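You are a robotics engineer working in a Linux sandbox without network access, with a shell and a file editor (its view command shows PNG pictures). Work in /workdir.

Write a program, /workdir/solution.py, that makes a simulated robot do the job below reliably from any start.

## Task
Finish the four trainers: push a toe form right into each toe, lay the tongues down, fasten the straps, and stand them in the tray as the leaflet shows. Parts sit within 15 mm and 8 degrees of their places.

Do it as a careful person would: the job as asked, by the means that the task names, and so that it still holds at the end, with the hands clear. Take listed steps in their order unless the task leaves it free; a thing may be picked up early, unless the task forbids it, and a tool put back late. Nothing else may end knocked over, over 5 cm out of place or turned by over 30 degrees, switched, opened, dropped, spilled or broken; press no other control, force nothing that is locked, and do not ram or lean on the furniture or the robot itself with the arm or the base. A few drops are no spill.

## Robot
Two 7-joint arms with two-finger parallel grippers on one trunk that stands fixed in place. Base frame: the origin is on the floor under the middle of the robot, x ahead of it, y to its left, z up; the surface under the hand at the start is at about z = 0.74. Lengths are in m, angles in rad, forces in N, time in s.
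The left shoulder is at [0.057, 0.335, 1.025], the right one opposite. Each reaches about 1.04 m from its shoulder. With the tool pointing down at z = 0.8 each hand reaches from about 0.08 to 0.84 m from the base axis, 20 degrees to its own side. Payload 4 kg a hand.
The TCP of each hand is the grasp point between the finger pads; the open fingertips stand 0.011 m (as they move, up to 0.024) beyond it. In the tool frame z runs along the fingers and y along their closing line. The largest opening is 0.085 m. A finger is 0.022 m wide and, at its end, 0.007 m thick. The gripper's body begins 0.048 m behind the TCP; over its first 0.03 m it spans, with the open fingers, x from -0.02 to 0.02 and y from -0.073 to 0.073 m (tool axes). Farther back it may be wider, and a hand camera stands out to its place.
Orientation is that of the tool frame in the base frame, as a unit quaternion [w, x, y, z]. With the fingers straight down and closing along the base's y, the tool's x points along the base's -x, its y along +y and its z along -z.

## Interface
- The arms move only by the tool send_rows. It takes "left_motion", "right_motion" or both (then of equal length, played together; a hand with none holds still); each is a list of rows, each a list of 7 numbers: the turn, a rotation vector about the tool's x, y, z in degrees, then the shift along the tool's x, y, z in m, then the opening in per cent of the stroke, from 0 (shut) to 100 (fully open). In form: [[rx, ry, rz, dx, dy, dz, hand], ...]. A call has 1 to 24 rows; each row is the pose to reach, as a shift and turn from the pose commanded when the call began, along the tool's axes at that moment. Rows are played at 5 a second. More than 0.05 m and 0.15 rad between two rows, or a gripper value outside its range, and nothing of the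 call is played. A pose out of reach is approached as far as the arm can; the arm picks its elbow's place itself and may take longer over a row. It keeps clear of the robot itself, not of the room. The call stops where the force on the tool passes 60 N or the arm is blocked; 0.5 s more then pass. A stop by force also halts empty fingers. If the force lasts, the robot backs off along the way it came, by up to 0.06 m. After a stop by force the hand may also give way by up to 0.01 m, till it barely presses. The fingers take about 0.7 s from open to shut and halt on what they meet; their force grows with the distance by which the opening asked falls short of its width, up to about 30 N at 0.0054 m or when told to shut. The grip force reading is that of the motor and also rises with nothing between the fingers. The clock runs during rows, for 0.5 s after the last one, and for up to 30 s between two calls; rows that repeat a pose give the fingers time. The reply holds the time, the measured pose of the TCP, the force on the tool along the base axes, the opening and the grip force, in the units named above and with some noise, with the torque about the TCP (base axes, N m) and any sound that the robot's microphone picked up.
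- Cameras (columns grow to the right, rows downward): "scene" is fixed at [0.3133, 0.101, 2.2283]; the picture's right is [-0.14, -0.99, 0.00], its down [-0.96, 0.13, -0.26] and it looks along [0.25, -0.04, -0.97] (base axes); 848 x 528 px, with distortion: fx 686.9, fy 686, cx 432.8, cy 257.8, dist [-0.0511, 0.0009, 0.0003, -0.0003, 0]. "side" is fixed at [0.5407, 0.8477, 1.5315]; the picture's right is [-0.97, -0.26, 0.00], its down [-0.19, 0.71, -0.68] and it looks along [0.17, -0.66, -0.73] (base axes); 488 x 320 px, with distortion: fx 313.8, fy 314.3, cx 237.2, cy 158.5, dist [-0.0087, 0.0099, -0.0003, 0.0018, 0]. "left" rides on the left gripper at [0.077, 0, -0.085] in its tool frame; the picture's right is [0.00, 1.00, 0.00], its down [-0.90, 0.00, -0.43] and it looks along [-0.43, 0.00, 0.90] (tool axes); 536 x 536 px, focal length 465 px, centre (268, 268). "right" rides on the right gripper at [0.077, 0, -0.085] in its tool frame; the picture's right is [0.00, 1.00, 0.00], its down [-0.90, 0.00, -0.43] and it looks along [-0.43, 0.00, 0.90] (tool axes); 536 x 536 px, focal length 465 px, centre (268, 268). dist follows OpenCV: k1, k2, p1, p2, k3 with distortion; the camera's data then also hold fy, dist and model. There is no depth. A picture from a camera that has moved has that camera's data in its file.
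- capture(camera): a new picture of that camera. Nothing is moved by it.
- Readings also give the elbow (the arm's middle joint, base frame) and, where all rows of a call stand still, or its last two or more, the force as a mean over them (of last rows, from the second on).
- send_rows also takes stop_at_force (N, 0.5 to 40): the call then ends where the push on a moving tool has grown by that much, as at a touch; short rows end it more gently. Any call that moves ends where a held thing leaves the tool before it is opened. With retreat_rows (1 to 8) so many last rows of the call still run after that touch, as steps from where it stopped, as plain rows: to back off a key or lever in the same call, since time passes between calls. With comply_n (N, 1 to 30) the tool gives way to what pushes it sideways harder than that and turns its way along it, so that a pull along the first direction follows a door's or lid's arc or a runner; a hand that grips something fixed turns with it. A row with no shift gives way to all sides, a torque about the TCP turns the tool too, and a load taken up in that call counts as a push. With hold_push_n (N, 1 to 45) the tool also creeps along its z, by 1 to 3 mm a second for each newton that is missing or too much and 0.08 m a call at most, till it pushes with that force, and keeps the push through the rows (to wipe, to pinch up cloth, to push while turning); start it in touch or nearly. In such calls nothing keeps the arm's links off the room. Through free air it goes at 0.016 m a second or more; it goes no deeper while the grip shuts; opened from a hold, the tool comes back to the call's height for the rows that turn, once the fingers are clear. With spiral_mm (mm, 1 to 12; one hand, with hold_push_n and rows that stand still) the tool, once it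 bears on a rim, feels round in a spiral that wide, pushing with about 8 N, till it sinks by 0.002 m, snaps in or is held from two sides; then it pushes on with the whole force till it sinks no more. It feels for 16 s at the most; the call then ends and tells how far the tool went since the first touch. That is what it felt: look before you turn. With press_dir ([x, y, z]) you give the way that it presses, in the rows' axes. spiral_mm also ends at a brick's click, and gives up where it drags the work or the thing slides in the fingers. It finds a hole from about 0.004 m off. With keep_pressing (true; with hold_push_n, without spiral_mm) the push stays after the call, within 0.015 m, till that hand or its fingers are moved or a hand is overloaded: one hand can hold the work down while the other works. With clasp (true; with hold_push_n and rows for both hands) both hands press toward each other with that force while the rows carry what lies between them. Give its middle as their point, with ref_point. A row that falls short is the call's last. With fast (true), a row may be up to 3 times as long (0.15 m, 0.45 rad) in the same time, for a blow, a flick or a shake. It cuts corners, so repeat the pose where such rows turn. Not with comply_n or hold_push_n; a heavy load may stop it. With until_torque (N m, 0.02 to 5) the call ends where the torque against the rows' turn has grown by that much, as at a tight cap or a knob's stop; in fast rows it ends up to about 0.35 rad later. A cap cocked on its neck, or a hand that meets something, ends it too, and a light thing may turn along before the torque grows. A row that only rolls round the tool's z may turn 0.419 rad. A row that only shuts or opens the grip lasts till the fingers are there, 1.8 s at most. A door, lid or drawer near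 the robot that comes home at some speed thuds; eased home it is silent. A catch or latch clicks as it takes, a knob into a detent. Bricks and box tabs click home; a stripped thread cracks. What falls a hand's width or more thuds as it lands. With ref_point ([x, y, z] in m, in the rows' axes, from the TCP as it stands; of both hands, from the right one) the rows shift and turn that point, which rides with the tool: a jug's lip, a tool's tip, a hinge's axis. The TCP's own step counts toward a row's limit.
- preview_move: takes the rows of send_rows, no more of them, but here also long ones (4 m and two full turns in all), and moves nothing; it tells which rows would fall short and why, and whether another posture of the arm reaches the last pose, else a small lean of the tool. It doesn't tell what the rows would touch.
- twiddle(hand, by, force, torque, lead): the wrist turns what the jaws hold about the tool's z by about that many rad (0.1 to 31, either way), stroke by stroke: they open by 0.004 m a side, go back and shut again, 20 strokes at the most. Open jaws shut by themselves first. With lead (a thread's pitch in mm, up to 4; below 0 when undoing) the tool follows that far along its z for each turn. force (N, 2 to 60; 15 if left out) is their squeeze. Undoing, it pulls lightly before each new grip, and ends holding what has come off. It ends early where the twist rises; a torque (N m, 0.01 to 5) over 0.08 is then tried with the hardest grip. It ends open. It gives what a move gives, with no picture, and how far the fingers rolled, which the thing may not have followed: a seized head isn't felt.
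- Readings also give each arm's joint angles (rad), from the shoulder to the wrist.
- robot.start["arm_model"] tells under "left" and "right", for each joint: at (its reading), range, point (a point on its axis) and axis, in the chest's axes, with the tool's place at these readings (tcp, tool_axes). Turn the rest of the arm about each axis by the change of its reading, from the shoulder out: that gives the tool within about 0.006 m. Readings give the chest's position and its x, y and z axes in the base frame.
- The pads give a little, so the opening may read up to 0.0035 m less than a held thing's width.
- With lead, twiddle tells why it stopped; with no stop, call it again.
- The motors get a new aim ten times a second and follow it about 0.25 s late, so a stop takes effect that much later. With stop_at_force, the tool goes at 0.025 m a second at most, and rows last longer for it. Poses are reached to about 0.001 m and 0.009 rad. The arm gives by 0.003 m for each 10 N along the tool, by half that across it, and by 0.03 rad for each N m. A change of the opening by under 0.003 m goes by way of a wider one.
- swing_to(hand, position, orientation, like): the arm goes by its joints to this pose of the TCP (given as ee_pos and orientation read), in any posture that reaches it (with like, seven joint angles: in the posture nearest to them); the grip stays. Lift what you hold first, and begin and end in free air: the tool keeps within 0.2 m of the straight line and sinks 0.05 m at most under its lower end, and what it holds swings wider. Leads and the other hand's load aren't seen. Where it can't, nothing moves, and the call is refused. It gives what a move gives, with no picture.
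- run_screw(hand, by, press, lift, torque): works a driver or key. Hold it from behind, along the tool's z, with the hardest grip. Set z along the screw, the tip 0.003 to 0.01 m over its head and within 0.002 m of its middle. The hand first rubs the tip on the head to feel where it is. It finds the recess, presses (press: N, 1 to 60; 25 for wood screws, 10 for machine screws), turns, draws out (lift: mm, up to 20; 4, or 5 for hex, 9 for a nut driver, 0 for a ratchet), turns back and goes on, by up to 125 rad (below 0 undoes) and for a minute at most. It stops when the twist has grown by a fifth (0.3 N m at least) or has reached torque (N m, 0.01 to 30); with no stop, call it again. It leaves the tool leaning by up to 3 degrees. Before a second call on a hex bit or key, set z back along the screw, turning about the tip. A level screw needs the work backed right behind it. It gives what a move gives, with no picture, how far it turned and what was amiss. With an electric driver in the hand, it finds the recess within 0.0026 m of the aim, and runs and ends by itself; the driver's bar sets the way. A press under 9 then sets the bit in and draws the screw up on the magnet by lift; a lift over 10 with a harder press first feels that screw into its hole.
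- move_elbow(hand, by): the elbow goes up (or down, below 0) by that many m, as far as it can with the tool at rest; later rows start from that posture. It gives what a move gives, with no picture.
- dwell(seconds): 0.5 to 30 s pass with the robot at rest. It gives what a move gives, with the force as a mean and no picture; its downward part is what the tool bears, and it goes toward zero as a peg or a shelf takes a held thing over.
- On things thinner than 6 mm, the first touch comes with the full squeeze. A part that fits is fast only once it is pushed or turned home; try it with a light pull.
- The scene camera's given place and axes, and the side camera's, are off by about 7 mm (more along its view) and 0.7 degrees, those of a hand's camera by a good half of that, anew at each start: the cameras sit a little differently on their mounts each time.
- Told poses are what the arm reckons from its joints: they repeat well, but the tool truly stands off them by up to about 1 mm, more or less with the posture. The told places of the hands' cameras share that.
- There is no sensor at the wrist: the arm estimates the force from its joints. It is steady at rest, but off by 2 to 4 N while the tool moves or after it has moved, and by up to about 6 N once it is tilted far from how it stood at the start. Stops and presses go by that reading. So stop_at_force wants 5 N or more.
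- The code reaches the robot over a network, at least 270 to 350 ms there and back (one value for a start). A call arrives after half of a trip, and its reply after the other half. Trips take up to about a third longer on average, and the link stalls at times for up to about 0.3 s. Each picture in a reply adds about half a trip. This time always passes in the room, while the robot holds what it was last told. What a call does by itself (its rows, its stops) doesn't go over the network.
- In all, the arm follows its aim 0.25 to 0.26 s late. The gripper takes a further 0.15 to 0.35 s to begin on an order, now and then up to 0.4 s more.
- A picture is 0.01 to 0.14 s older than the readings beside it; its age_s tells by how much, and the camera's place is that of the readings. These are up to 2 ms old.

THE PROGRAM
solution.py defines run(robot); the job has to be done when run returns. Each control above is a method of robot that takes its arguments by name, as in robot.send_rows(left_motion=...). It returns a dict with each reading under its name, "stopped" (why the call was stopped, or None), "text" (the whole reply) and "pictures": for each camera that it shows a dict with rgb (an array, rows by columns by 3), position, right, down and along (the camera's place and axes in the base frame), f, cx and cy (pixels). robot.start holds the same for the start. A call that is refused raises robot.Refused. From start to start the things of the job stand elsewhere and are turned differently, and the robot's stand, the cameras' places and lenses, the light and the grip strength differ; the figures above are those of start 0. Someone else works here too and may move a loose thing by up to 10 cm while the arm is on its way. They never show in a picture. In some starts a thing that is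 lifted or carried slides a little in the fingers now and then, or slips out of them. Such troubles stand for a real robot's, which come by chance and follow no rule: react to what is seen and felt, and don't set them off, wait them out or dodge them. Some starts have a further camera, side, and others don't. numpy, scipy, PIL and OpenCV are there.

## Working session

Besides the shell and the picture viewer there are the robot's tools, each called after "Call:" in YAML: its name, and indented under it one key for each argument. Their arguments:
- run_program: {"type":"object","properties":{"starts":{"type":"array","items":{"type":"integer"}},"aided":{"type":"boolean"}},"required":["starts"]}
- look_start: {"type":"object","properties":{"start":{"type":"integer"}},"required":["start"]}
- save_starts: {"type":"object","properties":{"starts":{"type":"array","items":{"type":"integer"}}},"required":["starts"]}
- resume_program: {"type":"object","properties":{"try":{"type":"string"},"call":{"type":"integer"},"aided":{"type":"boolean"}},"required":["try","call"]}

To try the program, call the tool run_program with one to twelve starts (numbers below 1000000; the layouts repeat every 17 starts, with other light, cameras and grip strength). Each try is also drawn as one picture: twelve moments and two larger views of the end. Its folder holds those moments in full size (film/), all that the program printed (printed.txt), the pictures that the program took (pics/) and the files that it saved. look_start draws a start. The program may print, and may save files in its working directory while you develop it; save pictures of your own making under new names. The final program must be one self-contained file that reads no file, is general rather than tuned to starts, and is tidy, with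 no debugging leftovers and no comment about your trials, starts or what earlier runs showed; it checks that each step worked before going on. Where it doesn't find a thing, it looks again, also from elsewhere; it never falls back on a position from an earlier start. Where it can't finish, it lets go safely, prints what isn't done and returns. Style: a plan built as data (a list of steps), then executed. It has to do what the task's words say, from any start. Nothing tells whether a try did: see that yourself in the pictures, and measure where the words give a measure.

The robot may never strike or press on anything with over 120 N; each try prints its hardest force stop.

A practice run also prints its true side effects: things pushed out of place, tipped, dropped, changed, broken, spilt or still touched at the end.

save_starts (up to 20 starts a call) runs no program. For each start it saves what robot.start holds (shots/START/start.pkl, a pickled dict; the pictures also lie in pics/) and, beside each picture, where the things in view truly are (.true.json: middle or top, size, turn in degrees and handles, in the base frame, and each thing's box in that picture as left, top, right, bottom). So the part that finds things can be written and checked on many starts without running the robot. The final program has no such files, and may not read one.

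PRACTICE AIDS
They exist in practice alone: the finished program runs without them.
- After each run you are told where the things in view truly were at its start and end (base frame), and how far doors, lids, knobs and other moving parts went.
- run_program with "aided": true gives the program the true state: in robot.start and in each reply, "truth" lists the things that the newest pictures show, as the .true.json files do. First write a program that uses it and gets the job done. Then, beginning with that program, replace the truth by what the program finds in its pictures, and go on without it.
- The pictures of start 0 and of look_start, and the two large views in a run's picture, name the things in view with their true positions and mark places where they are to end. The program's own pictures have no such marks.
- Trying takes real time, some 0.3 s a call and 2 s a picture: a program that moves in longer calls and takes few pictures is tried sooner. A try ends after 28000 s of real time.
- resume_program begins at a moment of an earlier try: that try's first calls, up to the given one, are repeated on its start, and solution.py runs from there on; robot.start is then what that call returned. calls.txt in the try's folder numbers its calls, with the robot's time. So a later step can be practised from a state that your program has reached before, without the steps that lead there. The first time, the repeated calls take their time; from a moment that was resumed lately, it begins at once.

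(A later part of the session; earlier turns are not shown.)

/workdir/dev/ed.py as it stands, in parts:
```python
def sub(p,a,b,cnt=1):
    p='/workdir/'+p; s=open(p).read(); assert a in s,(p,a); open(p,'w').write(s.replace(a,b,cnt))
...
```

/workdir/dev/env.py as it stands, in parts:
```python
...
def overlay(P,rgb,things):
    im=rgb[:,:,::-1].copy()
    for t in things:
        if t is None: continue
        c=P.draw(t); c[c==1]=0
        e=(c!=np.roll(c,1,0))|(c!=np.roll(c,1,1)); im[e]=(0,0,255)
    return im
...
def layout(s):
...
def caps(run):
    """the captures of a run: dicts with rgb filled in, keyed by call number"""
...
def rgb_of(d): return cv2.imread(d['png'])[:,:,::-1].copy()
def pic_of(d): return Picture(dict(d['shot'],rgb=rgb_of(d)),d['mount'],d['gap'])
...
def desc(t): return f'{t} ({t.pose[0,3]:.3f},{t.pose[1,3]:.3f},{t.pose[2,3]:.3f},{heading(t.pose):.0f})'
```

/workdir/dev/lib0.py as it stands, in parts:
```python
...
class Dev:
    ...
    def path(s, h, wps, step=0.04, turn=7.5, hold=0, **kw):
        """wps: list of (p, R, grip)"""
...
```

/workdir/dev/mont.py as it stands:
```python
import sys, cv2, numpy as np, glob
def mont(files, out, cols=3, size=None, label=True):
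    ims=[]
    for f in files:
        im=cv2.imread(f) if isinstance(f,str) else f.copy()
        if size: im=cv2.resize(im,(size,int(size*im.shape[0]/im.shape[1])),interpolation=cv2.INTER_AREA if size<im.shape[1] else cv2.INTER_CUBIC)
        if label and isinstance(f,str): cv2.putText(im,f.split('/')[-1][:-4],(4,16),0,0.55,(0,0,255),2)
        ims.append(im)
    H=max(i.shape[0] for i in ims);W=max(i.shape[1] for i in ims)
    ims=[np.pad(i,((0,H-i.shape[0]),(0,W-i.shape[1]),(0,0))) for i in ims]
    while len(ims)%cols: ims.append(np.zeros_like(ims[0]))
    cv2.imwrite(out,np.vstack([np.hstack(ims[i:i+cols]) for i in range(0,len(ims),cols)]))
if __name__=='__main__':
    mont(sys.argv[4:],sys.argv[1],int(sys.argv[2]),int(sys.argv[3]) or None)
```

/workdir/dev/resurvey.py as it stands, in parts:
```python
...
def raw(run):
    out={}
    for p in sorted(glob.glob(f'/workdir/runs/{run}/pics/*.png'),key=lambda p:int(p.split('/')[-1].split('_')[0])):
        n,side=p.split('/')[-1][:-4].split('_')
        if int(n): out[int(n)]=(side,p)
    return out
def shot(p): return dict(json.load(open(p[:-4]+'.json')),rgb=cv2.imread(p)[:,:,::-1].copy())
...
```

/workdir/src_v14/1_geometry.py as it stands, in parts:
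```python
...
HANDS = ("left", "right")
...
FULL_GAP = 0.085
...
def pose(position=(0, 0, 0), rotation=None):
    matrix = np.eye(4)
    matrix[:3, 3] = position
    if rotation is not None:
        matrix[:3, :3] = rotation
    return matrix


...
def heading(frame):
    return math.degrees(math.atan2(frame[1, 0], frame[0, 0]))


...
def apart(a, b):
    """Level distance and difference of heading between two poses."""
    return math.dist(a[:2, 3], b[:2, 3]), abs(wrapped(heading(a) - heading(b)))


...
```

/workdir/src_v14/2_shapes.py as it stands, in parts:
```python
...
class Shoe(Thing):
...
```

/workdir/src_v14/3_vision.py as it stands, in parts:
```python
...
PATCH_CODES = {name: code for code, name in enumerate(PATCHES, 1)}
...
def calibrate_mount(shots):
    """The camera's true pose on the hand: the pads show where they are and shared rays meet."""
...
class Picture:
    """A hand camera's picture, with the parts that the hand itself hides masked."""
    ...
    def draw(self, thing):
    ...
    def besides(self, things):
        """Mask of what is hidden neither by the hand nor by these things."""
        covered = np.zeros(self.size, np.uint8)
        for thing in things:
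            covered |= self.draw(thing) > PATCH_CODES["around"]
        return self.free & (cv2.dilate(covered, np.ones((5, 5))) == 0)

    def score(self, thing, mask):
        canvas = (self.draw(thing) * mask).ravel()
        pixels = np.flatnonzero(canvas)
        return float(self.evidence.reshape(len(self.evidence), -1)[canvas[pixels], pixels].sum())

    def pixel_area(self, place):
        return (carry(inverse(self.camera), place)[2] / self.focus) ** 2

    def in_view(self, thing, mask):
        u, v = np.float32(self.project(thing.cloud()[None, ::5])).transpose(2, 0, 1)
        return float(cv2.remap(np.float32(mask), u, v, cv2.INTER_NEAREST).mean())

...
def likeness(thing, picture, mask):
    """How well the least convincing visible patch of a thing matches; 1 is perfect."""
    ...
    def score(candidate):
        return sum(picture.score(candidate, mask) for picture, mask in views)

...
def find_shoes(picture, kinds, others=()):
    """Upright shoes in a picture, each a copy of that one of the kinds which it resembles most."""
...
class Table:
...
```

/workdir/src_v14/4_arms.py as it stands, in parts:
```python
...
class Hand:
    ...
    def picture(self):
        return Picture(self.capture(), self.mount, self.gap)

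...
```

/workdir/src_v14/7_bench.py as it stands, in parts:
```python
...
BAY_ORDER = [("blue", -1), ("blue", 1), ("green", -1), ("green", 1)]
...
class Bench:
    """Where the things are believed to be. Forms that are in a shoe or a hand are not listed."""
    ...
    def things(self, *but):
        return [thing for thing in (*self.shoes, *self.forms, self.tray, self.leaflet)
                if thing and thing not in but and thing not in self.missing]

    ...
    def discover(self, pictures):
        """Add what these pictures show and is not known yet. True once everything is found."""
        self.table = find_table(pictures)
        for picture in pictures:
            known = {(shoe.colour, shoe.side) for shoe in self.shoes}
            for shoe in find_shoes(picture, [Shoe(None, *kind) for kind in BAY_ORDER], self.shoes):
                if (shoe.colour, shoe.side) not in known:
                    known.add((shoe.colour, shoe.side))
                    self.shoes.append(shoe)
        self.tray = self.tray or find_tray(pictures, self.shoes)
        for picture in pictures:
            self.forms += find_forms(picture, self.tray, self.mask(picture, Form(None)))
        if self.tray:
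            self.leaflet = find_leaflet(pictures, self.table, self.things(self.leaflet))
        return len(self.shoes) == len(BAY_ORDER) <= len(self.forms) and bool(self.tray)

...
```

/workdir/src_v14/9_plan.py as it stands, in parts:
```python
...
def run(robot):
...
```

```bash
cd /workdir/dev && cat > t137b.py <<'E'
from env import *
C=caps('049_start137')
last=None
for n,d in C.items():
    s=[(round(v['pose'][0,3],3),round(v['pose'][1,3],3),round(heading(v['pose']))) for k,v in d['things'] if k=='Shoe' and v['colour']=='green' and v['side']==-1]
    if s!=last: print(n,s, [k for k in d if k not in('things','shot','png')])
    last=s
E
python3 t137b.py; cat ../src/3_vision.py
```

```text
4 [] ['tag', 't', 'side', 'mount', 'gap', 'load', 'truth']
25 [(np.float64(0.699), np.float64(-0.129), -146)] ['tag', 't', 'side', 'mount', 'gap', 'load', 'truth']
# ------------------------------------------------------------------------------------ vision

CAMERA_MOUNT = pose((0.077, 0, -0.085), turn("y", -25.5) @ turn("z", 90))
TABLE_TINT = np.float32([0.62, 1.0, 0.78])

# For each kind of patch in a thing's outline: how well each class of pixel speaks for it.
PATCHES = {
    "around": {},
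    "leather": {"white": 1, "grey": 0.2, "blue": 0.5, "green": 0.5, "table": -1, "dark": -1},
    "blue": {"blue": 2, "table": -1, "dark": -1},
    "green": {"green": 2, "table": -0.5, "dark": -1},
    "lining": {"white": 0.5, "grey": 0.5, "table": -0.5, "dark": -0.3},
    "black": {"dark": 1, "white": -1, "grey": -1, "table": -1, "blue": -1, "green": -1},
    "gloss": {"dark": 1, "white": -1, "grey": 0.3, "table": -0.5, "blue": -1, "green": -1},
    "hollow": {"dark": 1, "white": -1, "grey": 0.5, "table": 0.1},
    "sticker": {"white": 2, "grey": 1, "dark": -2},
    "tongue": {"white": 0.8, "grey": 0.4, "blue": 0.8, "green": 0.8, "table": -0.5},
    "strap": {"white": 0.5, "grey": 0.1, "table": -0.5, "dark": -0.5},
    "plain": {"white": 1, "grey": 1, "table": -1, "dark": -1},
    "shaded": {"white": 1, "grey": 1, "table": -1, "dark": -0.2},
}
PATCH_CODES = {name: code for code, name in enumerate(PATCHES, 1)}


@lru_cache(maxsize=None)
def shoe_patches(colour, side, tongue_down, strapped):
    rear, front = strap_edges(side, strapped)
    parts = [("leather", np.vstack([ring(SOLE, 3), ring(SOLE, 27), ring(UPPER, 45)]), "hull"),
             ("leather", np.vstack([ring(UPPER, 45), ring(COLLAR)]), "hull"),
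             (colour, ring(TOE_MESH), "outline"),
             ("lining", ring(OPENING), "outline"),
             ("black", ring(INSOLE, 24), "lining"),
             ("sticker", disc(-60, 24, 10), "black"),
             ("tongue", tongue_outline(tongue_down), "hull")]
    parts += [("strap", np.vstack([rear[i:i + 2], front[i:i + 2]]), "hull")
              for i in range(len(rear) - 1)]
    toe_inward = level(0, 0, 1.15 * side)
    return [(kind, carry(toe_inward, points), manner) for kind, points, manner in parts]


@lru_cache(maxsize=None)
def form_patches(upturned):
    shell = carry(UPTURN if upturned else pose(), np.vstack(FORM_ARCHES))
    body = [("around", shell * (1.2, 1.35, 1), "hull"), ("black", shell, "hull")]
    if upturned:
        return body + [("hollow", shell * (0.85, 0.65, 0.6) + mm(-6, 0, 2), "hull")]
    return body + [("gloss", shell * (0.8, 0.55, 0.6) + mm(-4, 0, 12), "hull"),
                   ("sticker", disc(-31, 37.5, 8), "outline")]


def patches(thing):
    """How a thing looks: (kind, points, how it is drawn or what it shows through), in order."""
    if isinstance(thing, Shoe):
        return shoe_patches(thing.colour, thing.side, thing.tongue_down, thing.strapped)
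    if isinstance(thing, Form):
        return form_patches(thing.upturned)
    if isinstance(thing, Tray):
        body = np.vstack([rectangle(*TRAY_HALF, TRAY_HEIGHT), rectangle(*(TRAY_HALF - 0.003), 0)])
        return [("around", body * (1.1, 1.06, 1), "hull"), ("shaded", body, "hull")]
    return [("plain", np.vstack(thing.edges), "hull")]


def classify(rgb):
    """Soft classes of the pixels; the table's own green serves to even out light and cast."""
    image = cv2.GaussianBlur(rgb.astype(np.float32), (0, 0), 1.0) + 8
    red, green, blue = np.log(image).transpose(2, 0, 1)
    cloth = (2 * green - red - blue > 0.55) & (green - blue > 0.15) & (image[..., 1] > 70)
    unclipped = ramp(image.min(2), 250, 228)
    reference = np.median(image[cloth], 0) if cloth.mean() > 0.01 else 150 * TABLE_TINT
    image *= TABLE_TINT / reference
    red, green, blue = np.log(image).transpose(2, 0, 1)
    over_red, over_blue = green - red, green - blue
    cloth = (cloth & (image[..., 1] > 0.6) & (over_blue > 0.17)).astype(np.float32)
    light = ((cv2.blur(cloth * image[..., 1], (201, 201)) + 0.02)
             / (cv2.blur(cloth, (201, 201)) + 0.02))
    bright = image[..., 1] / light
    speckle = cv2.getStructuringElement(cv2.MORPH_ELLIPSE, (7, 7))
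    dark = ramp(cv2.morphologyEx(bright, cv2.MORPH_OPEN, speckle), 0.62, 0.44)
    tinted = ramp(over_red, 0.17, 0.33) * (1 - dark) * unclipped
    table = tinted * ramp(over_blue - 0.25 * over_red, -0.02, 0.05)
    mesh = ramp(over_blue, -0.10, -0.20) * (1 - dark - tinted) * unclipped
    plain = 1 - dark - tinted - mesh
    white = plain * ramp(bright, 1.0, 1.35)
    return {"dark": dark, "table": table, "green": tinted - table, "blue": mesh,
            "white": white, "grey": plain - white,
            "dyed": ramp(np.abs(np.maximum(green, blue) - red), 0.2, 0.35) * unclipped}, bright


def roughness(image, scale):
    return np.std(image - cv2.GaussianBlur(image, (0, 0), scale))


def tool_of(shot):
    told = pose(shot["position"], np.column_stack([shot[k] for k in ("right", "down", "along")]))
    return told @ inverse(CAMERA_MOUNT)


def sight_pads(shots):
    """Points on the edges of the open pads (tool frame) and the directions in which they show."""
    tip, half = finger_reach(FULL_GAP), FULL_GAP / 2
    edges = [((-0.007, half, tip), (0.007, half, tip), -1),
             ((-0.011, half, tip - 0.005), (-0.011, half, tip - 0.028), -1),
             ((0.011, half + 0.0013, tip - 0.005), (0.011, half + 0.0013, tip - 0.022), 1)]
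    spots = np.vstack([np.linspace(a, b, 16) * (1, s, 1) for a, b, _ in edges for s in (1, -1)])
    brighter = np.repeat([way * s for _, _, way in edges for s in (1, -1)], 16)
    greys = [np.log(shot["rgb"].astype(np.float32).mean(2) + 8) for shot in shots]
    focus, centre = shots[0]["f"], np.array([shots[0]["cx"], shots[0]["cy"]]) - 0.5

    def directions(changes):
        seen = carry(inverse(CAMERA_MOUNT), spots) - changes[:, None, :3]
        roll = changes[:, None, 3:] / 0.06 * (1, -1)
        return (seen[..., :2] + roll * seen[..., 1::-1]) / seen[..., 2:]

    best = np.zeros(4)
    for step, count, rolls, blur in ((0.0012, 15, 0, 3), (0.0004, 4, 4, 1.5), (0.0001, 4, 4, 1)):
        slope = np.median([np.gradient(cv2.GaussianBlur(grey, (0, 0), blur), axis=1) * blur
                           for grey in greys], 0)
        span = range(-count, count + 1)
        grid = best + step * np.array(list(itertools.product(span, span, span,
                                                             range(-rolls, rolls + 1))))
        slopes = (cv2.remap(slope, np.float32(directions(part) * focus + centre), None,
                            cv2.INTER_LINEAR) for part in np.array_split(grid, 30))
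        best = grid[np.hstack([np.tanh(4 * brighter * part).mean(1) for part in slopes]).argmax()]
    return spots, directions(best[None])[0]


def matched_rays(shots):
    """For each pair of pictures: both tool poses and the rays to the features that they share."""
    sift, matcher = cv2.SIFT_create(contrastThreshold=0.02), cv2.BFMatcher()
    marked = []
    for shot in shots:
        marks, traits = sift.detectAndCompute(cv2.cvtColor(shot["rgb"], cv2.COLOR_RGB2GRAY), None)
        if len(marks) > 10:
            plane = (np.array([m.pt for m in marks]) + 0.25 - (shot["cx"], shot["cy"])) / shot["f"]
            marked.append((tool_of(shot), np.column_stack([plane, np.ones(len(marks))]), traits))
    pairs = []
    for (tool_a, rays_a, traits_a), (tool_b, rays_b, traits_b) in itertools.combinations(marked, 2):
        sure = [(first.queryIdx, first.trainIdx)
                for first, second in matcher.knnMatch(traits_a, traits_b, k=2)
                if first.distance < 0.7 * second.distance]
        if len(sure) > 10 and math.dist(tool_a[:3, 3], tool_b[:3, 3]) > 0.05:
            in_a, in_b = np.array(sure).T
            pairs.append((tool_a, tool_b, rays_a[in_a], rays_b[in_b]))
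    return pairs


def calibrate_mount(shots):
    """The camera's true pose on the hand: the pads show where they are and shared rays meet."""
    spots, shown = sight_pads(shots)
    pairs, focus = matched_rays(shots), shots[0]["f"]

    def mount(change):
        return CAMERA_MOUNT @ pose(change[:3], Rotation.from_rotvec(change[3:]).as_matrix())

    def misfit(change):
        seen = carry(inverse(mount(change)), spots)
        errors = [focus * (seen[:, :2] / seen[:, 2:] - shown).ravel(), change[3:] / 0.02]
        for tool_a, tool_b, rays_a, rays_b in pairs:
            link = inverse(tool_a @ mount(change)) @ tool_b @ mount(change)
            normals = np.cross(link[:3, 3], rays_b @ link[:3, :3].T)
            errors.append(focus * (normals * rays_a).sum(1) / np.linalg.norm(normals, axis=1))
        return np.concatenate(errors)

    change = np.zeros(6)
    for tolerance in (8.0, 2.0, 0.6):
        change = least_squares(misfit, change, loss="cauchy", f_scale=tolerance, x_scale=0.005).x
    return mount(change)


class Picture:
    """A hand camera's picture, with the parts that the hand itself hides masked."""

    def __init__(self, shot, mount, gap):
        self.tool = tool_of(shot)
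        self.camera = self.tool @ mount
        self.focus, self.centre = shot["f"], np.array([shot["cx"], shot["cy"]]) - 0.5
        self.classes, self.bright = classify(shot["rgb"])
        self.size = self.bright.shape
        hidden = np.zeros(self.size, np.uint8)
        for box, side in itertools.product(corners(hand_boxes(gap)[:4]), (1, -1)):
            self.fill(hidden, carry(self.tool, box * (1, side, 1)), 1)
        self.free = cv2.dilate(hidden, np.ones((13, 13))) == 0
        self.evidence = np.stack([np.zeros(self.size, np.float32)] + [
            sum((weight * self.classes[name] for name, weight in weights.items()),
                np.zeros(self.size, np.float32)) for weights in PATCHES.values()])

    def project(self, points):
        seen = carry(inverse(self.camera), points)
        return seen[..., :2] / np.maximum(seen[..., 2:], 0.02) * self.focus + self.centre

    def ground(self, pixels, height):
        """Where the pixels' rays are at that height over the table."""
        rays = (pixels - self.centre) / self.focus @ self.camera[:3, :2].T + self.camera[:3, 2]
        drop = TABLE_Z + height - self.camera[2, 3]
        return self.camera[:3, 3] + rays * drop / np.minimum(rays[..., 2:], -0.05)

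    def sample(self, image, points):
        """The image at a grid of points, and which of them are in plain view."""
        u, v = np.float32(self.project(points)).transpose(2, 0, 1)
        return (cv2.remap(image, u, v, cv2.INTER_LINEAR),
                cv2.remap(np.float32(self.free), u, v, cv2.INTER_LINEAR) > 0.99)

    def fill(self, canvas, points, code, hull=True):
        outline = np.int32(np.round(self.project(points) * 16))
        cv2.fillPoly(canvas, [cv2.convexHull(outline) if hull else outline], code, shift=4)

    def draw(self, thing):
        canvas = np.zeros(self.size, np.uint8)
        for kind, points, manner in patches(thing):
            points = carry(thing.pose, points)
            if manner in PATCH_CODES:
                layer = np.zeros_like(canvas)
                self.fill(layer, points, PATCH_CODES[manner])
                canvas[(layer == canvas) & (layer > 0)] = PATCH_CODES[kind]
            else:
                self.fill(canvas, points, PATCH_CODES[kind], manner == "hull")
        return canvas

    def besides(self, things):
        """Mask of what is hidden neither by the hand nor by these things."""
        covered = np.zeros(self.size, np.uint8)
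        for thing in things:
            covered |= self.draw(thing) > PATCH_CODES["around"]
        return self.free & (cv2.dilate(covered, np.ones((5, 5))) == 0)

    def score(self, thing, mask):
        canvas = (self.draw(thing) * mask).ravel()
        pixels = np.flatnonzero(canvas)
        return float(self.evidence.reshape(len(self.evidence), -1)[canvas[pixels], pixels].sum())

    def pixel_area(self, place):
        return (carry(inverse(self.camera), place)[2] / self.focus) ** 2

    def in_view(self, thing, mask):
        u, v = np.float32(self.project(thing.cloud()[None, ::5])).transpose(2, 0, 1)
        return float(cv2.remap(np.float32(mask), u, v, cv2.INTER_NEAREST).mean())

    def blobs(self, image, mask, height, least_area):
        """Middles of the blobs of a class that cover at least that area, largest first."""
        solid = cv2.morphologyEx(np.uint8((image > 0.5) & mask), cv2.MORPH_OPEN, np.ones((7, 7)))
        _, _, stats, middles = cv2.connectedComponentsWithStats(solid)
        found = []
        for pixels, middle in zip(stats[1:, cv2.CC_STAT_AREA], middles[1:]):
            place = self.ground(middle, height)
            area = pixels * self.pixel_area(place)
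            if area > least_area:
                found.append((area, place))
        return [place for _, place in sorted(found, key=lambda entry: -entry[0])]


def likeness(thing, picture, mask):
    """How well the least convincing visible patch of a thing matches; 1 is perfect."""
    allowance = Counter()
    if isinstance(thing, Shoe):
        tests = [(thing.colour, thing.colour), ("black", "dark"),
                 ("leather", "white", "grey", thing.colour)]
        allowance[thing.colour] = 0.35  # the tongue or a form may cover much of the toe
    elif isinstance(thing, Form):
        tests = [("black", "dark"), ("around", "table", "grey", "white")]
    else:
        tests = [("shaded", "white", "grey", "dark"), ("around", "table", "dark")]
    canvas, shares = picture.draw(thing) * mask, []
    for kind, *names in tests:
        patch = canvas == PATCH_CODES[kind]
        if patch.sum() * picture.pixel_area(thing.pose[:3, 3]) > 0.0008:
            shares.append(allowance[kind]
                          + sum(picture.classes[name][patch].mean() for name in names))
    return min(shares, default=0.0)


def slide_on_table(x, y, swing):
    return level(x, y, math.degrees(swing))


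def fit(thing, views, first=0.008, last=0.0004, change=slide_on_table):
    """Move a copy of a thing till it best explains the views (picture, mask); with its score."""
    lever = 0.6 * np.abs(thing.surface).max()
    moves = [np.array(move) * sign for sign in (1, -1)
             for move in ((1, 0, 0), (0, 1, 0), (0, 0, 1), (0, 0.7, 0.7), (0, 0.7, -0.7))]

    def score(candidate):
        return sum(picture.score(candidate, mask) for picture, mask in views)

    best, step = score(thing), first
    for _ in range(60):
        before = best
        for x, y, swing in np.array(moves) * step:
            candidate = replace(thing, pose=thing.pose @ change(x, y, swing / lever))
            value = score(candidate)
            if value > best:
                best, thing = value, candidate
        if best == before:
            step /= 2
            if step < last:
                break
    return best, thing


def best_fit(guesses, views, keep=2, first=0.008):
    guesses = sorted(guesses, key=lambda guess: -sum(p.score(guess, mask) for p, mask in views))
    rough = [fit(guess, views, first, 0.002) for guess in guesses[:keep]]
    return fit(max(rough, key=lambda entry: entry[0])[1], views, 0.001)[1]


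def poses_around(place, offset, turns, z=TABLE_Z):
    """Poses of every heading that put a thing's point (offset, 0) at a place."""
    return [level(*place[:2], yaw, z) @ pose((-offset, 0, 0)) for yaw in turns]


def fit_by_toe(kinds, toe, picture, mask, floor=TABLE_Z):
    return best_fit([replace(kind, pose=frame) for kind in kinds
                     for frame in poses_around(toe, TOE_MIDDLE[0], range(0, 360, 12), floor)],
                    [(picture, mask)], keep=3)


def find_shoes(picture, kinds, others=()):
    """Upright shoes in a picture, each a copy of that one of the kinds which it resembles most."""
    found = []
    for colour in sorted({kind.colour for kind in kinds}):
        toes = picture.blobs(picture.classes[colour], picture.besides(others), TOE_MIDDLE[2], 8e-4)
        for toe in toes:
            mask = picture.besides([*others, *found])
            shoe = fit_by_toe([kind for kind in kinds if kind.colour == colour], toe, picture, mask)
            if picture.in_view(shoe, mask) > 0.55 and likeness(shoe, picture, mask) > 0.6:
                found.append(shoe)
    return found


def lies_upturned(form, picture):
    """Whether neither end of a form shows the sticker; as believed unless both are in view."""
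    ends = carry(form.pose, [disc(x, 37.5, 5.5) for x in (-31, 31)])
    values, seen = picture.sample(picture.bright, ends)
    return bool(np.percentile(values, 75, axis=1).max() < 1.2) if seen.all() else form.upturned


def find_stickers(picture, mask):
    """Places of the small bright spots that have dark all round them."""
    def dark_around(place):
        return picture.sample(picture.classes["dark"], place + disc(0, 0, 14)[None])[0].mean()

    _, _, stats, middles = cv2.connectedComponentsWithStats(np.uint8((picture.bright > 1.2) & mask))
    places = picture.ground(middles[1:], 0.04)
    return [place for place, pixels in zip(places, stats[1:, cv2.CC_STAT_AREA])
            if 5e-5 < pixels * picture.pixel_area(place) < 4e-4 and dark_around(place) > 0.6]


def find_forms(picture, tray, mask):
    """Forms by their stickers, which tells neighbours apart, and then in the dark that is left."""
    def fitted(guesses, first):
        return best_fit(guesses, [(picture, mask & picture.besides(found))], 3, first)

    def round_about(place, offset):
        floor = TABLE_Z + (TRAY_FLOOR if tray and tray.holds(place) else 0)
        return map(Form, poses_around(place, offset, range(0, 360, 15), floor))

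    def holes_ahead(frame):
        nose = carry(frame, lattice(range(30, 47), range(-14, 15), 10))
        return roughness(np.log(picture.sample(picture.bright, nose)[0] + 0.05), 2.5)

    def is_new(place):
        return all(math.dist(place[:2], form.pose[:2, 3]) > 0.045 for form in found)

    def convinces(form):
        own = mask & picture.besides(other for other in found if other is not form)
        return picture.in_view(form, own) > 0.6 and likeness(form, picture, own) > 0.58

    found = []
    for sticker in filter(is_new, find_stickers(picture, mask)):
        found.append(fitted(round_about(sticker, -0.031), 0.004))
    blobs = picture.blobs(picture.classes["dark"], mask & picture.besides(found), 0.02, 0.0014)
    for middle in filter(is_new, blobs):
        form = fitted(round_about(middle, 0), 0.016)
        frames = [form.pose, form.pose @ level(0, 0, 180)]
        guesses = map(Form, frames)
        if lies_upturned(form, picture):
            guesses = [Form(min(frames, key=holes_ahead), upturned=True)]
        found.append(fitted(guesses, 0.008))
    return list(filter(convinces, found))


def plain_blobs(views, height, least_area):
    return [middle for picture, mask in views for middle in picture.blobs(
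        picture.classes["grey"] + picture.classes["white"], mask, height, least_area)]


def find_tray(pictures, others):
    views = [(picture, picture.besides(others)) for picture in pictures]
    guesses = [Tray(frame) for middle in plain_blobs(views, TRAY_HEIGHT, 0.02)
               for frame in poses_around(middle, 0, range(-90, 90, 15))]
    guesses = [guess for guess in guesses if any(p.in_view(guess, p.free) > 0.6 for p in pictures)]
    if guesses:
        tray = best_fit(guesses, views, keep=3, first=0.032)
        if any(picture.in_view(tray, picture.free) > 0.6 and likeness(tray, picture, mask) > 0.75
               for picture, mask in views):
            return tray
    return None


def find_leaflet(pictures, table, others):
    views = [(picture, picture.besides(others)) for picture in pictures]
    guesses = [Leaflet(frame) for middle in plain_blobs(views, 0.055, 0.015)
               if table.right < middle[1] < table.left and middle[0] > table.front
               for frame in poses_around(middle, 0.04, (-15, 0, 15))]
    return best_fit(guesses, views, first=0.032) if guesses else None


@dataclass
class Table:
    front: float
    right: float
    left: float

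    def bears(self, points):
        x, y = points[:, 0], points[:, 1]
        return x.min() > self.front + 0.01 and y.min() > self.right and y.max() < self.left

    def mask(self, picture):
        pixels = np.dstack(np.meshgrid(*map(np.arange, picture.size[::-1])))
        x, y, _ = picture.ground(pixels, 0).transpose(2, 0, 1)
        return (x > self.front + 0.004) & (y > self.right + 0.004) & (y < self.left - 0.004)


def find_table(pictures):
    """The table's edges: where its green ends, seen from above, with a drop in brightness."""
    step = 0.002
    xs, ys = np.arange(0.3, 1.05, step), np.arange(-1.0, 1.0, step)
    grid = np.stack(np.meshgrid(xs, ys, TABLE_Z, indexing="ij"), -1)[:, :, 0]
    layers = [picture.sample(picture.classes["table"] * np.minimum(picture.bright, 1) ** 2, grid)
              for picture in pictures]
    cloth = np.max([values * seen for values, seen in layers], 0)

    def span(profile, places):
        inside = np.flatnonzero(profile > 0.65)
        if not len(inside):
            raise Setback("the table is not in view")
        return places[inside[0]], places[inside[-1]]

    return Table(span(np.percentile(cloth, 92, axis=1), xs)[0],
                 *span(np.percentile(cloth, 85, axis=0), ys))


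def label_contrast(picture, tray):
    """How much brighter the middle of the tray's heel wall is than the rest; None if unseen."""
    ys, zs = np.arange(-0.09, 0.091, 0.003), np.arange(0.003, 0.018, 0.001)
    wall = np.stack(np.meshgrid(0.002 - TRAY_HALF[0], ys, zs, indexing="ij"), -1)[0]
    values, seen = picture.sample(picture.bright, carry(tray.pose, wall))
    if seen.mean() < 0.95:
        return None
    columns = values.mean(1)
    return float(np.median(columns[np.abs(ys) < 0.04]) / np.median(columns[np.abs(ys) > 0.052]))


def form_seat(picture, shoe):
    """How the form sits in a shoe, told by its sticker; None if only the plain insole shows."""
    def brightness(points):
        return picture.sample(picture.bright, carry(shoe.pose, points))[0]

    def find_disc(places, radius, by_collar=False):
        """The likeliest bright disc in the dark; it may touch the tongue ahead, or a collar."""
        places = places.reshape(-1, 3)
        inside, outside = (ramp(brightness(places[:, None] + disc(0, 0, size)), 0.35, 0.6)
                           for size in (0.8 * radius, 1.3 * radius))
        outside = np.sort(outside)[:, :9] if by_collar else outside[:, 2:-1]
        contrasts = inside.mean(1) - outside.mean(1)
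        return places[contrasts.argmax()], contrasts.max()

    def tail_offset():
        frames = [level(*sticker[:2] + mm(x, y / 2), yaw, sticker[2])
                  for x in range(-2, 3) for y in range(-4, 5) for yaw in range(-18, 19, 2)]
        shade = np.log(np.minimum(picture.bright, 0.6))
        holes = np.array([carry(shoe.pose @ frame, TAIL_HOLES) for frame in frames])
        shades = picture.sample(shade - cv2.GaussianBlur(shade, (0, 0), 3.5), holes)[0]
        return 1000 * carry(frames[shades.mean(1).argmin()], mm(-26, 0, 0))[1]

    if roughness(brightness(lattice(range(-30, 12), range(-9, 10), 50)), 4) < 0.023:
        return None
    heel_label_shows = find_disc(lattice(range(-67, -53), range(-6, 7), 24), 9.8)[1] >= 0.8
    if not heel_label_shows:
        (x, y, _), contrast = find_disc(lattice(range(-62, -20), range(-16, 17), 61.5), 8.5, True)
        return Seat(19 - 1000 * x, 1300 * y) if contrast > 0.7 else Seat(lie="rolled")
    sticker, contrast = find_disc(lattice(range(-52, 25), range(-16, 17), 61.5), 8)
    x, y, _ = 1000 * sticker
    along = brightness(sticker + lattice(range(-9, 10), range(-5, 6), 0)).max(1)
    foreshortened = x < 8 and (along > 0.6 * along.max()).sum() < 10
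    if contrast > (0.48 if x > 12 else 0.55) and not foreshortened:
        return Seat(19 - x, tail_offset() if x > -20 else 1.3 * y)
    return Seat(lie="perched" if x < -22 else "standing")


def closures(picture, shoe):
    """Whether a shoe's tongue lies down and its strap runs across it, as seen from above."""
    def dyed(*lines):
        points = carry(shoe.pose, skin(*lines, spacing=0.002))
        return picture.sample(picture.classes["dyed"], points[None])[0].mean()

    tongue = dyed(*(mm((x, -15, z), (x, 15, z)) for x, z in ((-13, 93), (-23, 99))))
    uncovered = dyed(*(mm(*((x, shoe.side * y, z) for y, z in STRAP_SHUT[2:6])) for x in (-3, 7)))
    return bool(tongue > 0.4), bool(tongue > 0.4 and uncovered < 0.1)
```

```bash
cd /workdir/dev && cat resurvey.py; cat > t137c.py <<'E'
from env import *
C=caps('049_start137')
ns=[n for n in C if n<24]
mounts={C[n]['side']:C[n]['mount'] for n in C if n>24}
B=Bench(); B.table=Table(0.536,-0.482,0.782)
ims=[]
for n in ns:
    d=dict(C[n]); d['mount']=mounts[d['side']]; P=pic_of(d)
    f=find_shoes(P,[Shoe(None,*k) for k in BAY_ORDER],B.shoes)
    print(n,d['side'],[(desc(s),round(P.in_view(s,P.besides(B.shoes)),2),round(float(likeness(s,P,P.besides(B.shoes))),2)) for s in f])
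    known={(s.colour,s.side) for s in B.shoes}
    for s in f:
        if (s.colour,s.side) not in known: known.add((s.colour,s.side)); B.shoes.append(s)
    if d['side']=='right': ims.append(overlay(P,rgb_of(d),f))
cv2.imwrite('/workdir/v/a.png',mont(ims,3,420))
E
python3 t137c.py
```

```text
import sys; sys.path.insert(0,'/workdir/dev')
from env import *
def raw(run):
    out={}
    for p in sorted(glob.glob(f'/workdir/runs/{run}/pics/*.png'),key=lambda p:int(p.split('/')[-1].split('_')[0])):
        n,side=p.split('/')[-1][:-4].split('_')
        if int(n): out[int(n)]=(side,p)
    return out
def shot(p): return dict(json.load(open(p[:-4]+'.json')),rgb=cv2.imread(p)[:,:,::-1].copy())
def resurvey(run,k=10):
    R=raw(run); S=[(s,shot(p)) for s,p in list(R.values())[:k]]
    M={side:calibrate_mount([x for s,x in S if s==side]) for side in HANDS}
    B=Bench(); P=[Picture(x,M[s],FULL_GAP) for s,x in S]; B.discover(P)
    return R,M,B,S,P
if __name__=='__main__':
    R,M,B,S,P=resurvey(sys.argv[1])
    for t in B.things(): print(desc(t))
    ims=[]
    for n in map(int,sys.argv[2:]):
        s,p=R[n]; x=shot(p); Q=Picture(x,M[s],FULL_GAP); im=overlay(Q,x['rgb'],B.things(B.leaflet))
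        if B.leaflet:
            for u,v in Q.project(B.leaflet.cloud())[:,:2]: cv2.circle(im,(int(u),int(v)),1,(255,0,0))
        ims.append(cv2.resize(im,(420,420)))
    print(list(R)[:12]); cv2.imwrite('/workdir/v/show.png',np.hstack(ims))
4 left []
6 left [('blue left trainer (0.719,0.372,0.740,-0)', 1.0, 0.88), ('blue right trainer (0.705,0.562,0.740,41)', 0.79, 0.92)]
8 left []
10 left []
12 left []
15 right [('green left trainer (0.699,-0.129,0.740,-146)', 0.6, 0.76)]
17 right [('green left trainer (0.682,-0.365,0.740,12)', 0.76, 0.85), ('green right trainer (0.693,-0.190,0.740,4)', 0.65, 0.94)]
19 right [('green left trainer (0.682,-0.365,0.740,12)', 1.0, 0.88)]
21 right [('green left trainer (0.683,-0.365,0.740,12)', 1.0, 0.88)]
23 right []Traceback (most recent call last):
  File "/workdir/dev/t137c.py", line 15, in <module>
    cv2.imwrite('/workdir/v/a.png',mont(ims,3,420))
                                   ~~~~^^^^^^^^^^^
  File "/workdir/dev/mont.py", line 12, in mont
    cv2.imwrite(out,np.vstack([np.hstack(ims[i:i+cols]) for i in range(0,len(ims),cols)]))
    ~~~~~~~~~~~^^^^^^^^^^^^^^^^^^^^^^^^^^^^^^^^^^^^^^^^^^^^^^^^^^^^^^^^^^^^^^^^^^^^^^^^^^^
cv2.error: OpenCV(4.12.0) :-1: error: (-5:Bad argument) in function 'imwrite'
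> Overload resolution failed:
>  - Expected 'filename' to be a str or path-like object
>  - Expected 'filename' to be a str or path-like object
```

```bash
cd /workdir/dev && cat mont.py; sed -i "s#cv2.imwrite('/workdir/v/a.png',mont(ims,3,420))#cv2.imwrite('/workdir/v/a.png',np.hstack(ims[:2]))#" t137c.py; python3 t137c.py >/dev/null
```

```text
import sys, cv2, numpy as np, glob
def mont(files, out, cols=3, size=None, label=True):
    ims=[]
    for f in files:
        im=cv2.imread(f) if isinstance(f,str) else f.copy()
        if size: im=cv2.resize(im,(size,int(size*im.shape[0]/im.shape[1])),interpolation=cv2.INTER_AREA if size<im.shape[1] else cv2.INTER_CUBIC)
        if label and isinstance(f,str): cv2.putText(im,f.split('/')[-1][:-4],(4,16),0,0.55,(0,0,255),2)
        ims.append(im)
    H=max(i.shape[0] for i in ims);W=max(i.shape[1] for i in ims)
    ims=[np.pad(i,((0,H-i.shape[0]),(0,W-i.shape[1]),(0,0))) for i in ims]
    while len(ims)%cols: ims.append(np.zeros_like(ims[0]))
    cv2.imwrite(out,np.vstack([np.hstack(ims[i:i+cols]) for i in range(0,len(ims),cols)]))
if __name__=='__main__':
    mont(sys.argv[4:],sys.argv[1],int(sys.argv[2]),int(sys.argv[3]) or None)
```

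View /workdir/v/a.png

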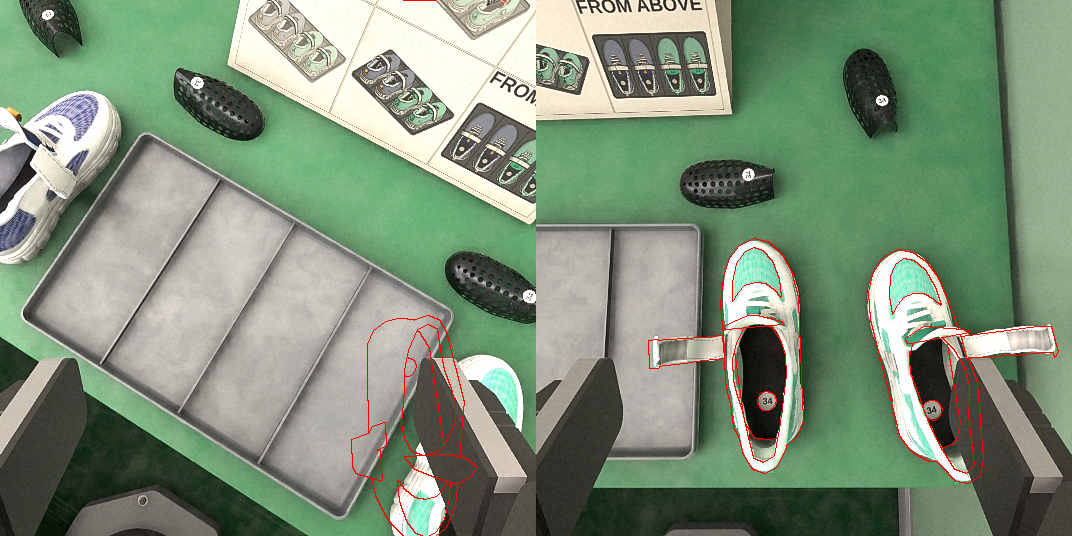

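```bash
cd /workdir/dev && ls; cat ed.py; ls ../runs | wc -l; df -h /workdir | tail -1; ls ../runs | sed 's/_start/ /' | awk '{a[$1]=a[$1]" "$2} END{for(k in a) print k, a[k]}' | sort | tail -22
```

```text
build.sh
cal.py
crop.py
crops.py
d.sh
e1.py
e2.py
e3.py
e4.py
e5.py
e6.py
e7.py
easy.pkl
ed.py
env.py
errs.py
far.py
geo.py
grips.py
hard.pkl
hard2.pkl
inhand.py
ins.py
last.sh
lay.py
leaf.py
leaf2.py
leaf3.py
leaflets.pkl
lib0.py
log.py
mont.py
mounts8.pkl
nudges.py
p.sh
peek.py
picks.py
planall.sh
plantest.py
planview.py
pushes.py
q1.py
q2.py
raw.py
resurvey.py
s.py
seats_a.pkl
seats_b.pkl
seats_c.pkl
seats_d.pkl
show.py
slips.py
straps.py
t121.py
t137.py
t137b.py
t137c.py
t146.py
t159.py
t168.py
t168b.py
t169.py
t_false.py
t_glance.py
t_lie.py
t_lie2.py
t_lie3.py
t_lie4.py
t_lie5.py
t_like.py
t_stray.py
t_track.py
t_up.py
t_up2.py
t_yaw.py
t_yaw2.py
t_yaw3.py
t_yaw4.py
views9.pkl
x0.py
x1.py
x1_027.py
x1_030.py
x2.py
x3.py
x4.py
x5.py
x5s.py
x6.py
x7.py
x8.py
x9.py
xs.sh
yaw4.npy
yaws.py
def sub(p,a,b,cnt=1):
    p='/workdir/'+p; s=open(p).read(); assert a in s,(p,a); open(p,'w').write(s.replace(a,b,cnt))
def between(p,a,b,new):
    p='/workdir/'+p; s=open(p).read(); i=s.index(a); j=s.index(b,i) if b else len(s); open(p,'w').write(s[:i]+new+s[j:])
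G,SH,V,A,PL,M,B,W,PN=['src/%s.py'%n for n in '1_geometry 2_shapes 3_vision 4_arms 5_planner 6_motions 7_bench 8_worker 9_plan'.split()]
198
/dev/vda        252G   11G   71G  14% /
028  102 120 121 123 124 125 126 127
029  121
030  100 107 111 12 121 124 138 155
031  102 121 124 125 128 129 130 131 132 133 134 135
032  102 122 125 128 129 132 133 135
033  102 122 125 128 129 132 133 135
034  124 128 129 131 134 136 137 139 140
035  120 122 125 126 129 132 137 139
036  141 142 143 144 145 146 147 148
037  149 150 151 152 153 154 156 157 158
038  100 107 12 121 124 131 134 136
039  149 150 151 153 157 158
040  159 160 161 162 163 164 165 166 167 168
041  168
042  163
043  159
044  159
045  100 121 134 156 159 163 164 168
046  169 170 171 172 173 174 175 176 177 178
047  100 121 169 172 175
048  140 141 142 143 144 145 146 147
049  136 137 138 139 148 149
```

```bash
cd /workdir/dev && cat > t_survey.py <<'E'
import os,sys
from resurvey import *
from multiprocessing import Pool
cv2.setNumThreads(1)
runs={}
for r in sorted(os.listdir('/workdir/runs')):
    if r>='031' and '_start' in r and int(r[:3]) not in (41,42,43,44): runs[int(r.split('start')[1])]=r
def mounts(run):
    f=f'/workdir/dev/cache/{run}.pkl'
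    if os.path.exists(f): return pickle.load(open(f,'rb'))
    R=raw(run); S=[(s,shot(p)) for s,p in list(R.values())[:10]]
    M={side:calibrate_mount([x for s,x in S if s==side]) for side in HANDS}
    pickle.dump(M,open(f,'wb')); return M
def one(run):
    try:
        R=raw(run); S=[(s,shot(p)) for s,p in list(R.values())[:10]]; M=mounts(run)
        truth=layout(int(run.split('start')[1])%17)[1]; out=[]
        for i,(s,x) in enumerate(S):
            P=Picture(x,M[s],FULL_GAP)
            for f in find_shoes(P,[Shoe(None,*k) for k in BAY_ORDER]):
                t=[t for t in truth if str(t)==str(f)][0]; a=P.pixel_area(f.pose[:3,3])
                out.append((run,i,str(f),apart(t.pose,f.pose)[0]*1000,apart(t.pose,f.pose)[1],P.in_view(f,P.free),float(likeness(f,P,P.free)),((P.draw(f)*P.free)==PATCH_CODES['black']).sum()*a*1e4,P.score(f,P.free)*a*1e4))
        return out
    except Exception as e: print(run,repr(e)); return []
if __name__=='__main__':
    os.makedirs('cache',exist_ok=True); print(len(runs))
    with Pool(2) as p: res=sum(p.map(one,list(runs.values()),1),[])
    pickle.dump(res,open('cache/sightings.pkl','wb'))
E
time OMP_NUM_THREADS=1 OPENBLAS_NUM_THREADS=1 timeout 570 python3 t_survey.py
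```

```text
60
033_start133 IndexError('list index out of range')
real	5m12.502s
user	9m29.509s
sys	0m1.808s
```

```bash
cd /workdir/dev && python3 -c "
import pickle,numpy as np,collections
R=pickle.load(open('cache/sightings.pkl','rb')); print(len(R))
bad=[r for r in R if r[3]>6 or r[4]>4]
for r in bad: print(r[:3],np.round(r[3:],2))
g=np.array([r[3:] for r in R if r not in bad]); print(np.percentile(g,[0,1,5,50,100],axis=0).round(2))
best=collections.defaultdict(list)
for r in R: best[r[0],r[2]].append(r)
b=np.array([max(v,key=lambda r:r[-1])[3:] for v in best.values()]); print(len(b),np.percentile(b,[0,1,5,50,99,100],axis=0).round(2))
print(collections.Counter(sum(r[-2]>8 for r in v) for v in best.values()))
"
```

```text
795
('038_start124', 5, 'blue right trainer') [123.18   2.38   0.7    0.72  18.78 125.61]
('038_start124', 5, 'green left trainer') [235.09 124.68   0.59   0.76   6.52  45.47]
('035_start132', 5, 'blue right trainer') [152.5    3.79   0.74   0.71  19.22 137.2 ]
('049_start137', 5, 'blue right trainer') [188.95  44.94   0.67   0.61  15.48 104.53]
('049_start137', 5, 'green left trainer') [237.02 157.66   0.6    0.76   7.27  49.13]
('035_start120', 5, 'green left trainer') [237.27 158.43   0.61   0.76   6.67  53.56]
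('035_start126', 5, 'blue right trainer') [120.96   1.38   0.71   0.64  18.28 139.28]
('048_start141', 5, 'blue right trainer') [121.89   2.46   0.7    0.68  19.16 124.79]
('048_start141', 5, 'green left trainer') [233.91 125.48   0.61   0.76   7.04  43.19]
('048_start142', 5, 'blue right trainer') [163.28  15.42   0.69   0.61  17.4  115.93]
('049_start148', 0, 'blue left trainer') [80.15 47.77  0.72  0.85  5.16 61.09]
('049_start149', 5, 'blue right trainer') [153.42   4.18   0.75   0.71  20.58 140.95]
('049_start149', 5, 'green left trainer') [197.77 141.99   0.57   0.77   4.01  42.93]
('037_start154', 5, 'blue right trainer') [185.62  43.34   0.75   0.71  18.72 124.46]
('039_start157', 5, 'blue right trainer') [208.52  55.17   0.71   0.66  17.6  134.26]
('039_start158', 5, 'blue right trainer') [124.74   1.63   0.7    0.68  18.6  123.76]
('038_start107', 5, 'blue right trainer') [123.64   3.21   0.71   0.73  19.15 124.25]
('038_start107', 5, 'green left trainer') [237.53 121.79   0.58   0.77   4.08  44.34]
('045_start159', 5, 'blue right trainer') [163.68  16.28   0.71   0.63  18.67 114.95]
('040_start160', 5, 'blue right trainer') [119.85   1.71   0.75   0.69  19.63 147.95]
('040_start166', 5, 'blue right trainer') [151.92   4.9    0.74   0.69  19.58 129.11]
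('040_start166', 5, 'green left trainer') [193.09 145.9    0.61   0.77   7.5   45.62]
('046_start171', 5, 'blue right trainer') [189.23  44.72   0.73   0.67  17.61 117.87]
('046_start171', 5, 'green left trainer') [238.42 156.83   0.59   0.77   4.15  50.03]
('046_start173', 4, 'blue right trainer') [189.22  15.37   0.73   0.91  43.59 147.83]
('047_start175', 5, 'blue right trainer') [124.81   1.83   0.74   0.73  20.09 127.14]
('046_start177', 5, 'blue right trainer') [117.82   2.21   0.71   0.67  17.47 142.03]
[[4.0000e-02 0.0000e+00 5.5000e-01 6.2000e-01 9.2000e-01 1.0176e+02]
 [1.7000e-01 1.0000e-02 5.8000e-01 8.0000e-01 5.9400e+00 1.1763e+02]
 [4.0000e-01 3.0000e-02 7.0000e-01 8.3000e-01 2.1490e+01 1.3923e+02]
 [1.3600e+00 3.5000e-01 1.0000e+00 8.8000e-01 5.4660e+01 1.8666e+02]
 [4.0300e+00 1.7600e+00 1.0000e+00 9.8000e-01 6.2780e+01 2.0420e+02]]
227 [[4.0000e-02 1.0000e-02 7.5000e-01 7.8000e-01 3.0640e+01 1.3525e+02]
 [2.8000e-01 2.0000e-02 8.3000e-01 8.1000e-01 3.2220e+01 1.4164e+02]
 [5.0000e-01 4.0000e-02 8.9000e-01 8.3000e-01 3.7690e+01 1.5374e+02]
 [1.4500e+00 3.1000e-01 1.0000e+00 8.8000e-01 5.3970e+01 1.9108e+02]
 [3.2600e+00 9.7000e-01 1.0000e+00 9.2000e-01 6.2310e+01 2.0155e+02]
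 [4.0300e+00 1.0400e+00 1.0000e+00 9.3000e-01 6.2780e+01 2.0420e+02]]
Counter({np.int64(4): 136, np.int64(3): 59, np.int64(2): 19, np.int64(1): 12, np.int64(5): 1})
```

```bash
cd /workdir/dev && python3 - <<'E'
from ed import *
sub(V,'''    def in_view(self, thing, mask):''','''    def support(self, thing, mask):
        """The score as an area, so that it can be compared between pictures."""
        return self.score(thing, mask) * self.pixel_area(thing.pose[:3, 3])

    def in_view(self, thing, mask):''')
sub(V,'''            if picture.in_view(shoe, mask) > 0.55 and likeness(shoe, picture, mask) > 0.6:
''','''            if (picture.in_view(shoe, mask) > 0.55 and likeness(shoe, picture, mask) > 0.6
                    and picture.support(shoe, mask) > 0.007):
''')
sub(B,'''        for picture in pictures:
            known = {(shoe.colour, shoe.side) for shoe in self.shoes}
            for shoe in find_shoes(picture, [Shoe(None, *kind) for kind in BAY_ORDER], self.shoes):
                if (shoe.colour, shoe.side) not in known:
                    known.add((shoe.colour, shoe.side))
                    self.shoes.append(shoe)
''','''        sightings = {shoe: picture.support(shoe, picture.free) for picture in pictures
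                     for shoe in find_shoes(picture, [Shoe(None, *kind) for kind in BAY_ORDER])}
        self.shoes = []
        for shoe in sorted(sightings, key=sightings.get, reverse=True):
            if all(str(other) != str(shoe) and apart(other.pose, shoe.pose)[0] > 0.07
                   for other in self.shoes):
                self.shoes.append(shoe)
''')
sub(B,'"""Add what these pictures show and is not known yet. True once everything is found."""','"""Note what these pictures show, each shoe as seen best. True if nothing is lacking."""')
E
python3 -c "
import pickle,numpy as np,collections
R=pickle.load(open('cache/sightings.pkl','rb'))
k=collections.defaultdict(set)
for r in R: k[r[0]].add(r[2])
print({a:b for a,b in k.items() if len(b)<4},len(k))
"
cat > t_survey2.py <<'E'
from t_survey import *
def two(run):
    try:
        R=raw(run); S=[(s,shot(p)) for s,p in list(R.values())[:10]]; M=mounts(run)
        _,shoes,forms,tray,table=layout(int(run.split('start')[1])%17); B=Bench(); t0=time.process_time()
        ok=B.discover([Picture(x,M[s],FULL_GAP) for s,x in S])
        es=[np.dot(apart(s.pose,[t for t in shoes if str(t)==str(s)][0].pose),(1000,1)) for s in B.shoes]
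        ef=[min(np.dot(apart(f.pose,t.pose),(1000,1)) for t in forms)+500*f.upturned for f in B.forms]
        et=apart(B.tray.pose,tray.pose)[0]*1000
        if not ok or max(es)>6 or max(ef)>9 or et>6 or len(ef)!=4: print(run,ok,np.round(es),np.round(ef),round(et),round(time.process_time()-t0),flush=True)
    except Exception as e: print(run,repr(e))
if __name__=='__main__':
    with Pool(2) as p: p.map(two,[r for r in runs.values() if r>='034'],1)
E
time OMP_NUM_THREADS=1 OPENBLAS_NUM_THREADS=1 timeout 570 python3 t_survey2.py
```

```text
{'045_start163': {'green left trainer', 'blue left trainer', 'green right trainer'}} 57
045_start163 False [1. 1. 2.] [  5.   5.   4. 354.   4.] 1 17
real	8m30.595s
user	16m20.037s
sys	0m2.912s
```

```bash
cd /workdir/dev && cat > t163.py <<'E'
from t_survey import *
run='045_start163'
R=raw(run); S=[(s,shot(p)) for s,p in list(R.values())[:10]]; M=mounts(run); print(list(R)[:14])
_,shoes,forms,tray,table=layout(163%17); B=Bench(); P=[Picture(x,M[s],FULL_GAP) for s,x in S]
B.discover(P); print([desc(t) for t in B.things()]); print([desc(t) for t in shoes])
t=[s for s in shoes if 'blue right' in str(s)][0]
for p in P[:5]: print(p.in_view(t,p.free),likeness(t,p,p.free),p.support(t,p.free))
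cv2.imwrite('/workdir/v/a.png',np.hstack([cv2.resize(overlay(P[i],S[i][1]['rgb'],B.things()),(420,420)) for i in (1,2,3)]))
E
python3 t163.py; head -12 ../runs/045_start163/printed.txt | cut -c1-150
```

```text
[5, 7, 10, 12, 16, 20, 22, 25, 28, 31, 35, 38, 40, 43]
['green left trainer (0.698,-0.374,0.740,10)', 'green right trainer (0.701,-0.232,0.740,-3)', 'blue left trainer (0.697,0.369,0.740,-3)', 'form (0.890,-0.194,0.740,92)', 'form (0.893,0.352,0.740,-88)', 'form (0.929,0.505,0.740,-159)', 'form (0.698,0.560,0.740,86)', 'form (0.951,-0.299,0.740,-180)', 'tray (0.713,0.080,0.740,1)', 'leaflet (0.957,0.089,0.740,3)']
['blue left trainer (0.696,0.371,0.740,-2)', 'blue right trainer (0.694,0.565,0.740,86)', 'green left trainer (0.697,-0.374,0.740,10)', 'green right trainer (0.701,-0.232,0.740,-3)']
0.0 0.0 0.0
0.6374502182006836 0.79953843 0.00797755082312617
0.7330677509307861 0.84126496 0.010483582657135681
1.0 0.8298834 0.013350475024290116
0.0 0.0 0.0
#40 t108 read_label
  #45 saw blue right trainer (0.694,0.564,86) err(0.2,-0.8,-0.1) z0.740 tilt0 T/S [60.0, 86.0]
       state None 0 0 0
#45 t138 put_form_in blue right trainer
  #47 saw form (0.930,0.507,-157) err(-0.2,-1.3,0.6) z0.740 tilt0
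#47 t143 move_form form [left cost 21.7 at [0.921 0.503 0.829] yaw 23 tilt 40 roll -0]
  #62 saw blue right trainer (0.694,0.564,86) err(0.0,-0.8,0.1) z0.740 tilt0 T/S [60.0, 86.0]
  #64 saw form (0.713,0.131,-164) err(-0.0,-1.1,0.6) z0.745 tilt0
#64 t187 move_form form [left cost 11.7 at [0.709 0.13  0.832] yaw 16 tilt 0 roll 0]
  #80 saw blue right trainer (0.694,0.565,86) err(-0.3,-0.3,0.3) z0.740 tilt0 T/S [60.0, 86.0]
  #82 saw form (0.711,0.131,31) err(-0.7,-1.3,-0.1) z0.745 tilt0
#82 t236 insert_form form blue right trainer [left cost 5.5 at [0.708 0.128 0.833] yaw 31 tilt 50 roll 0]
```

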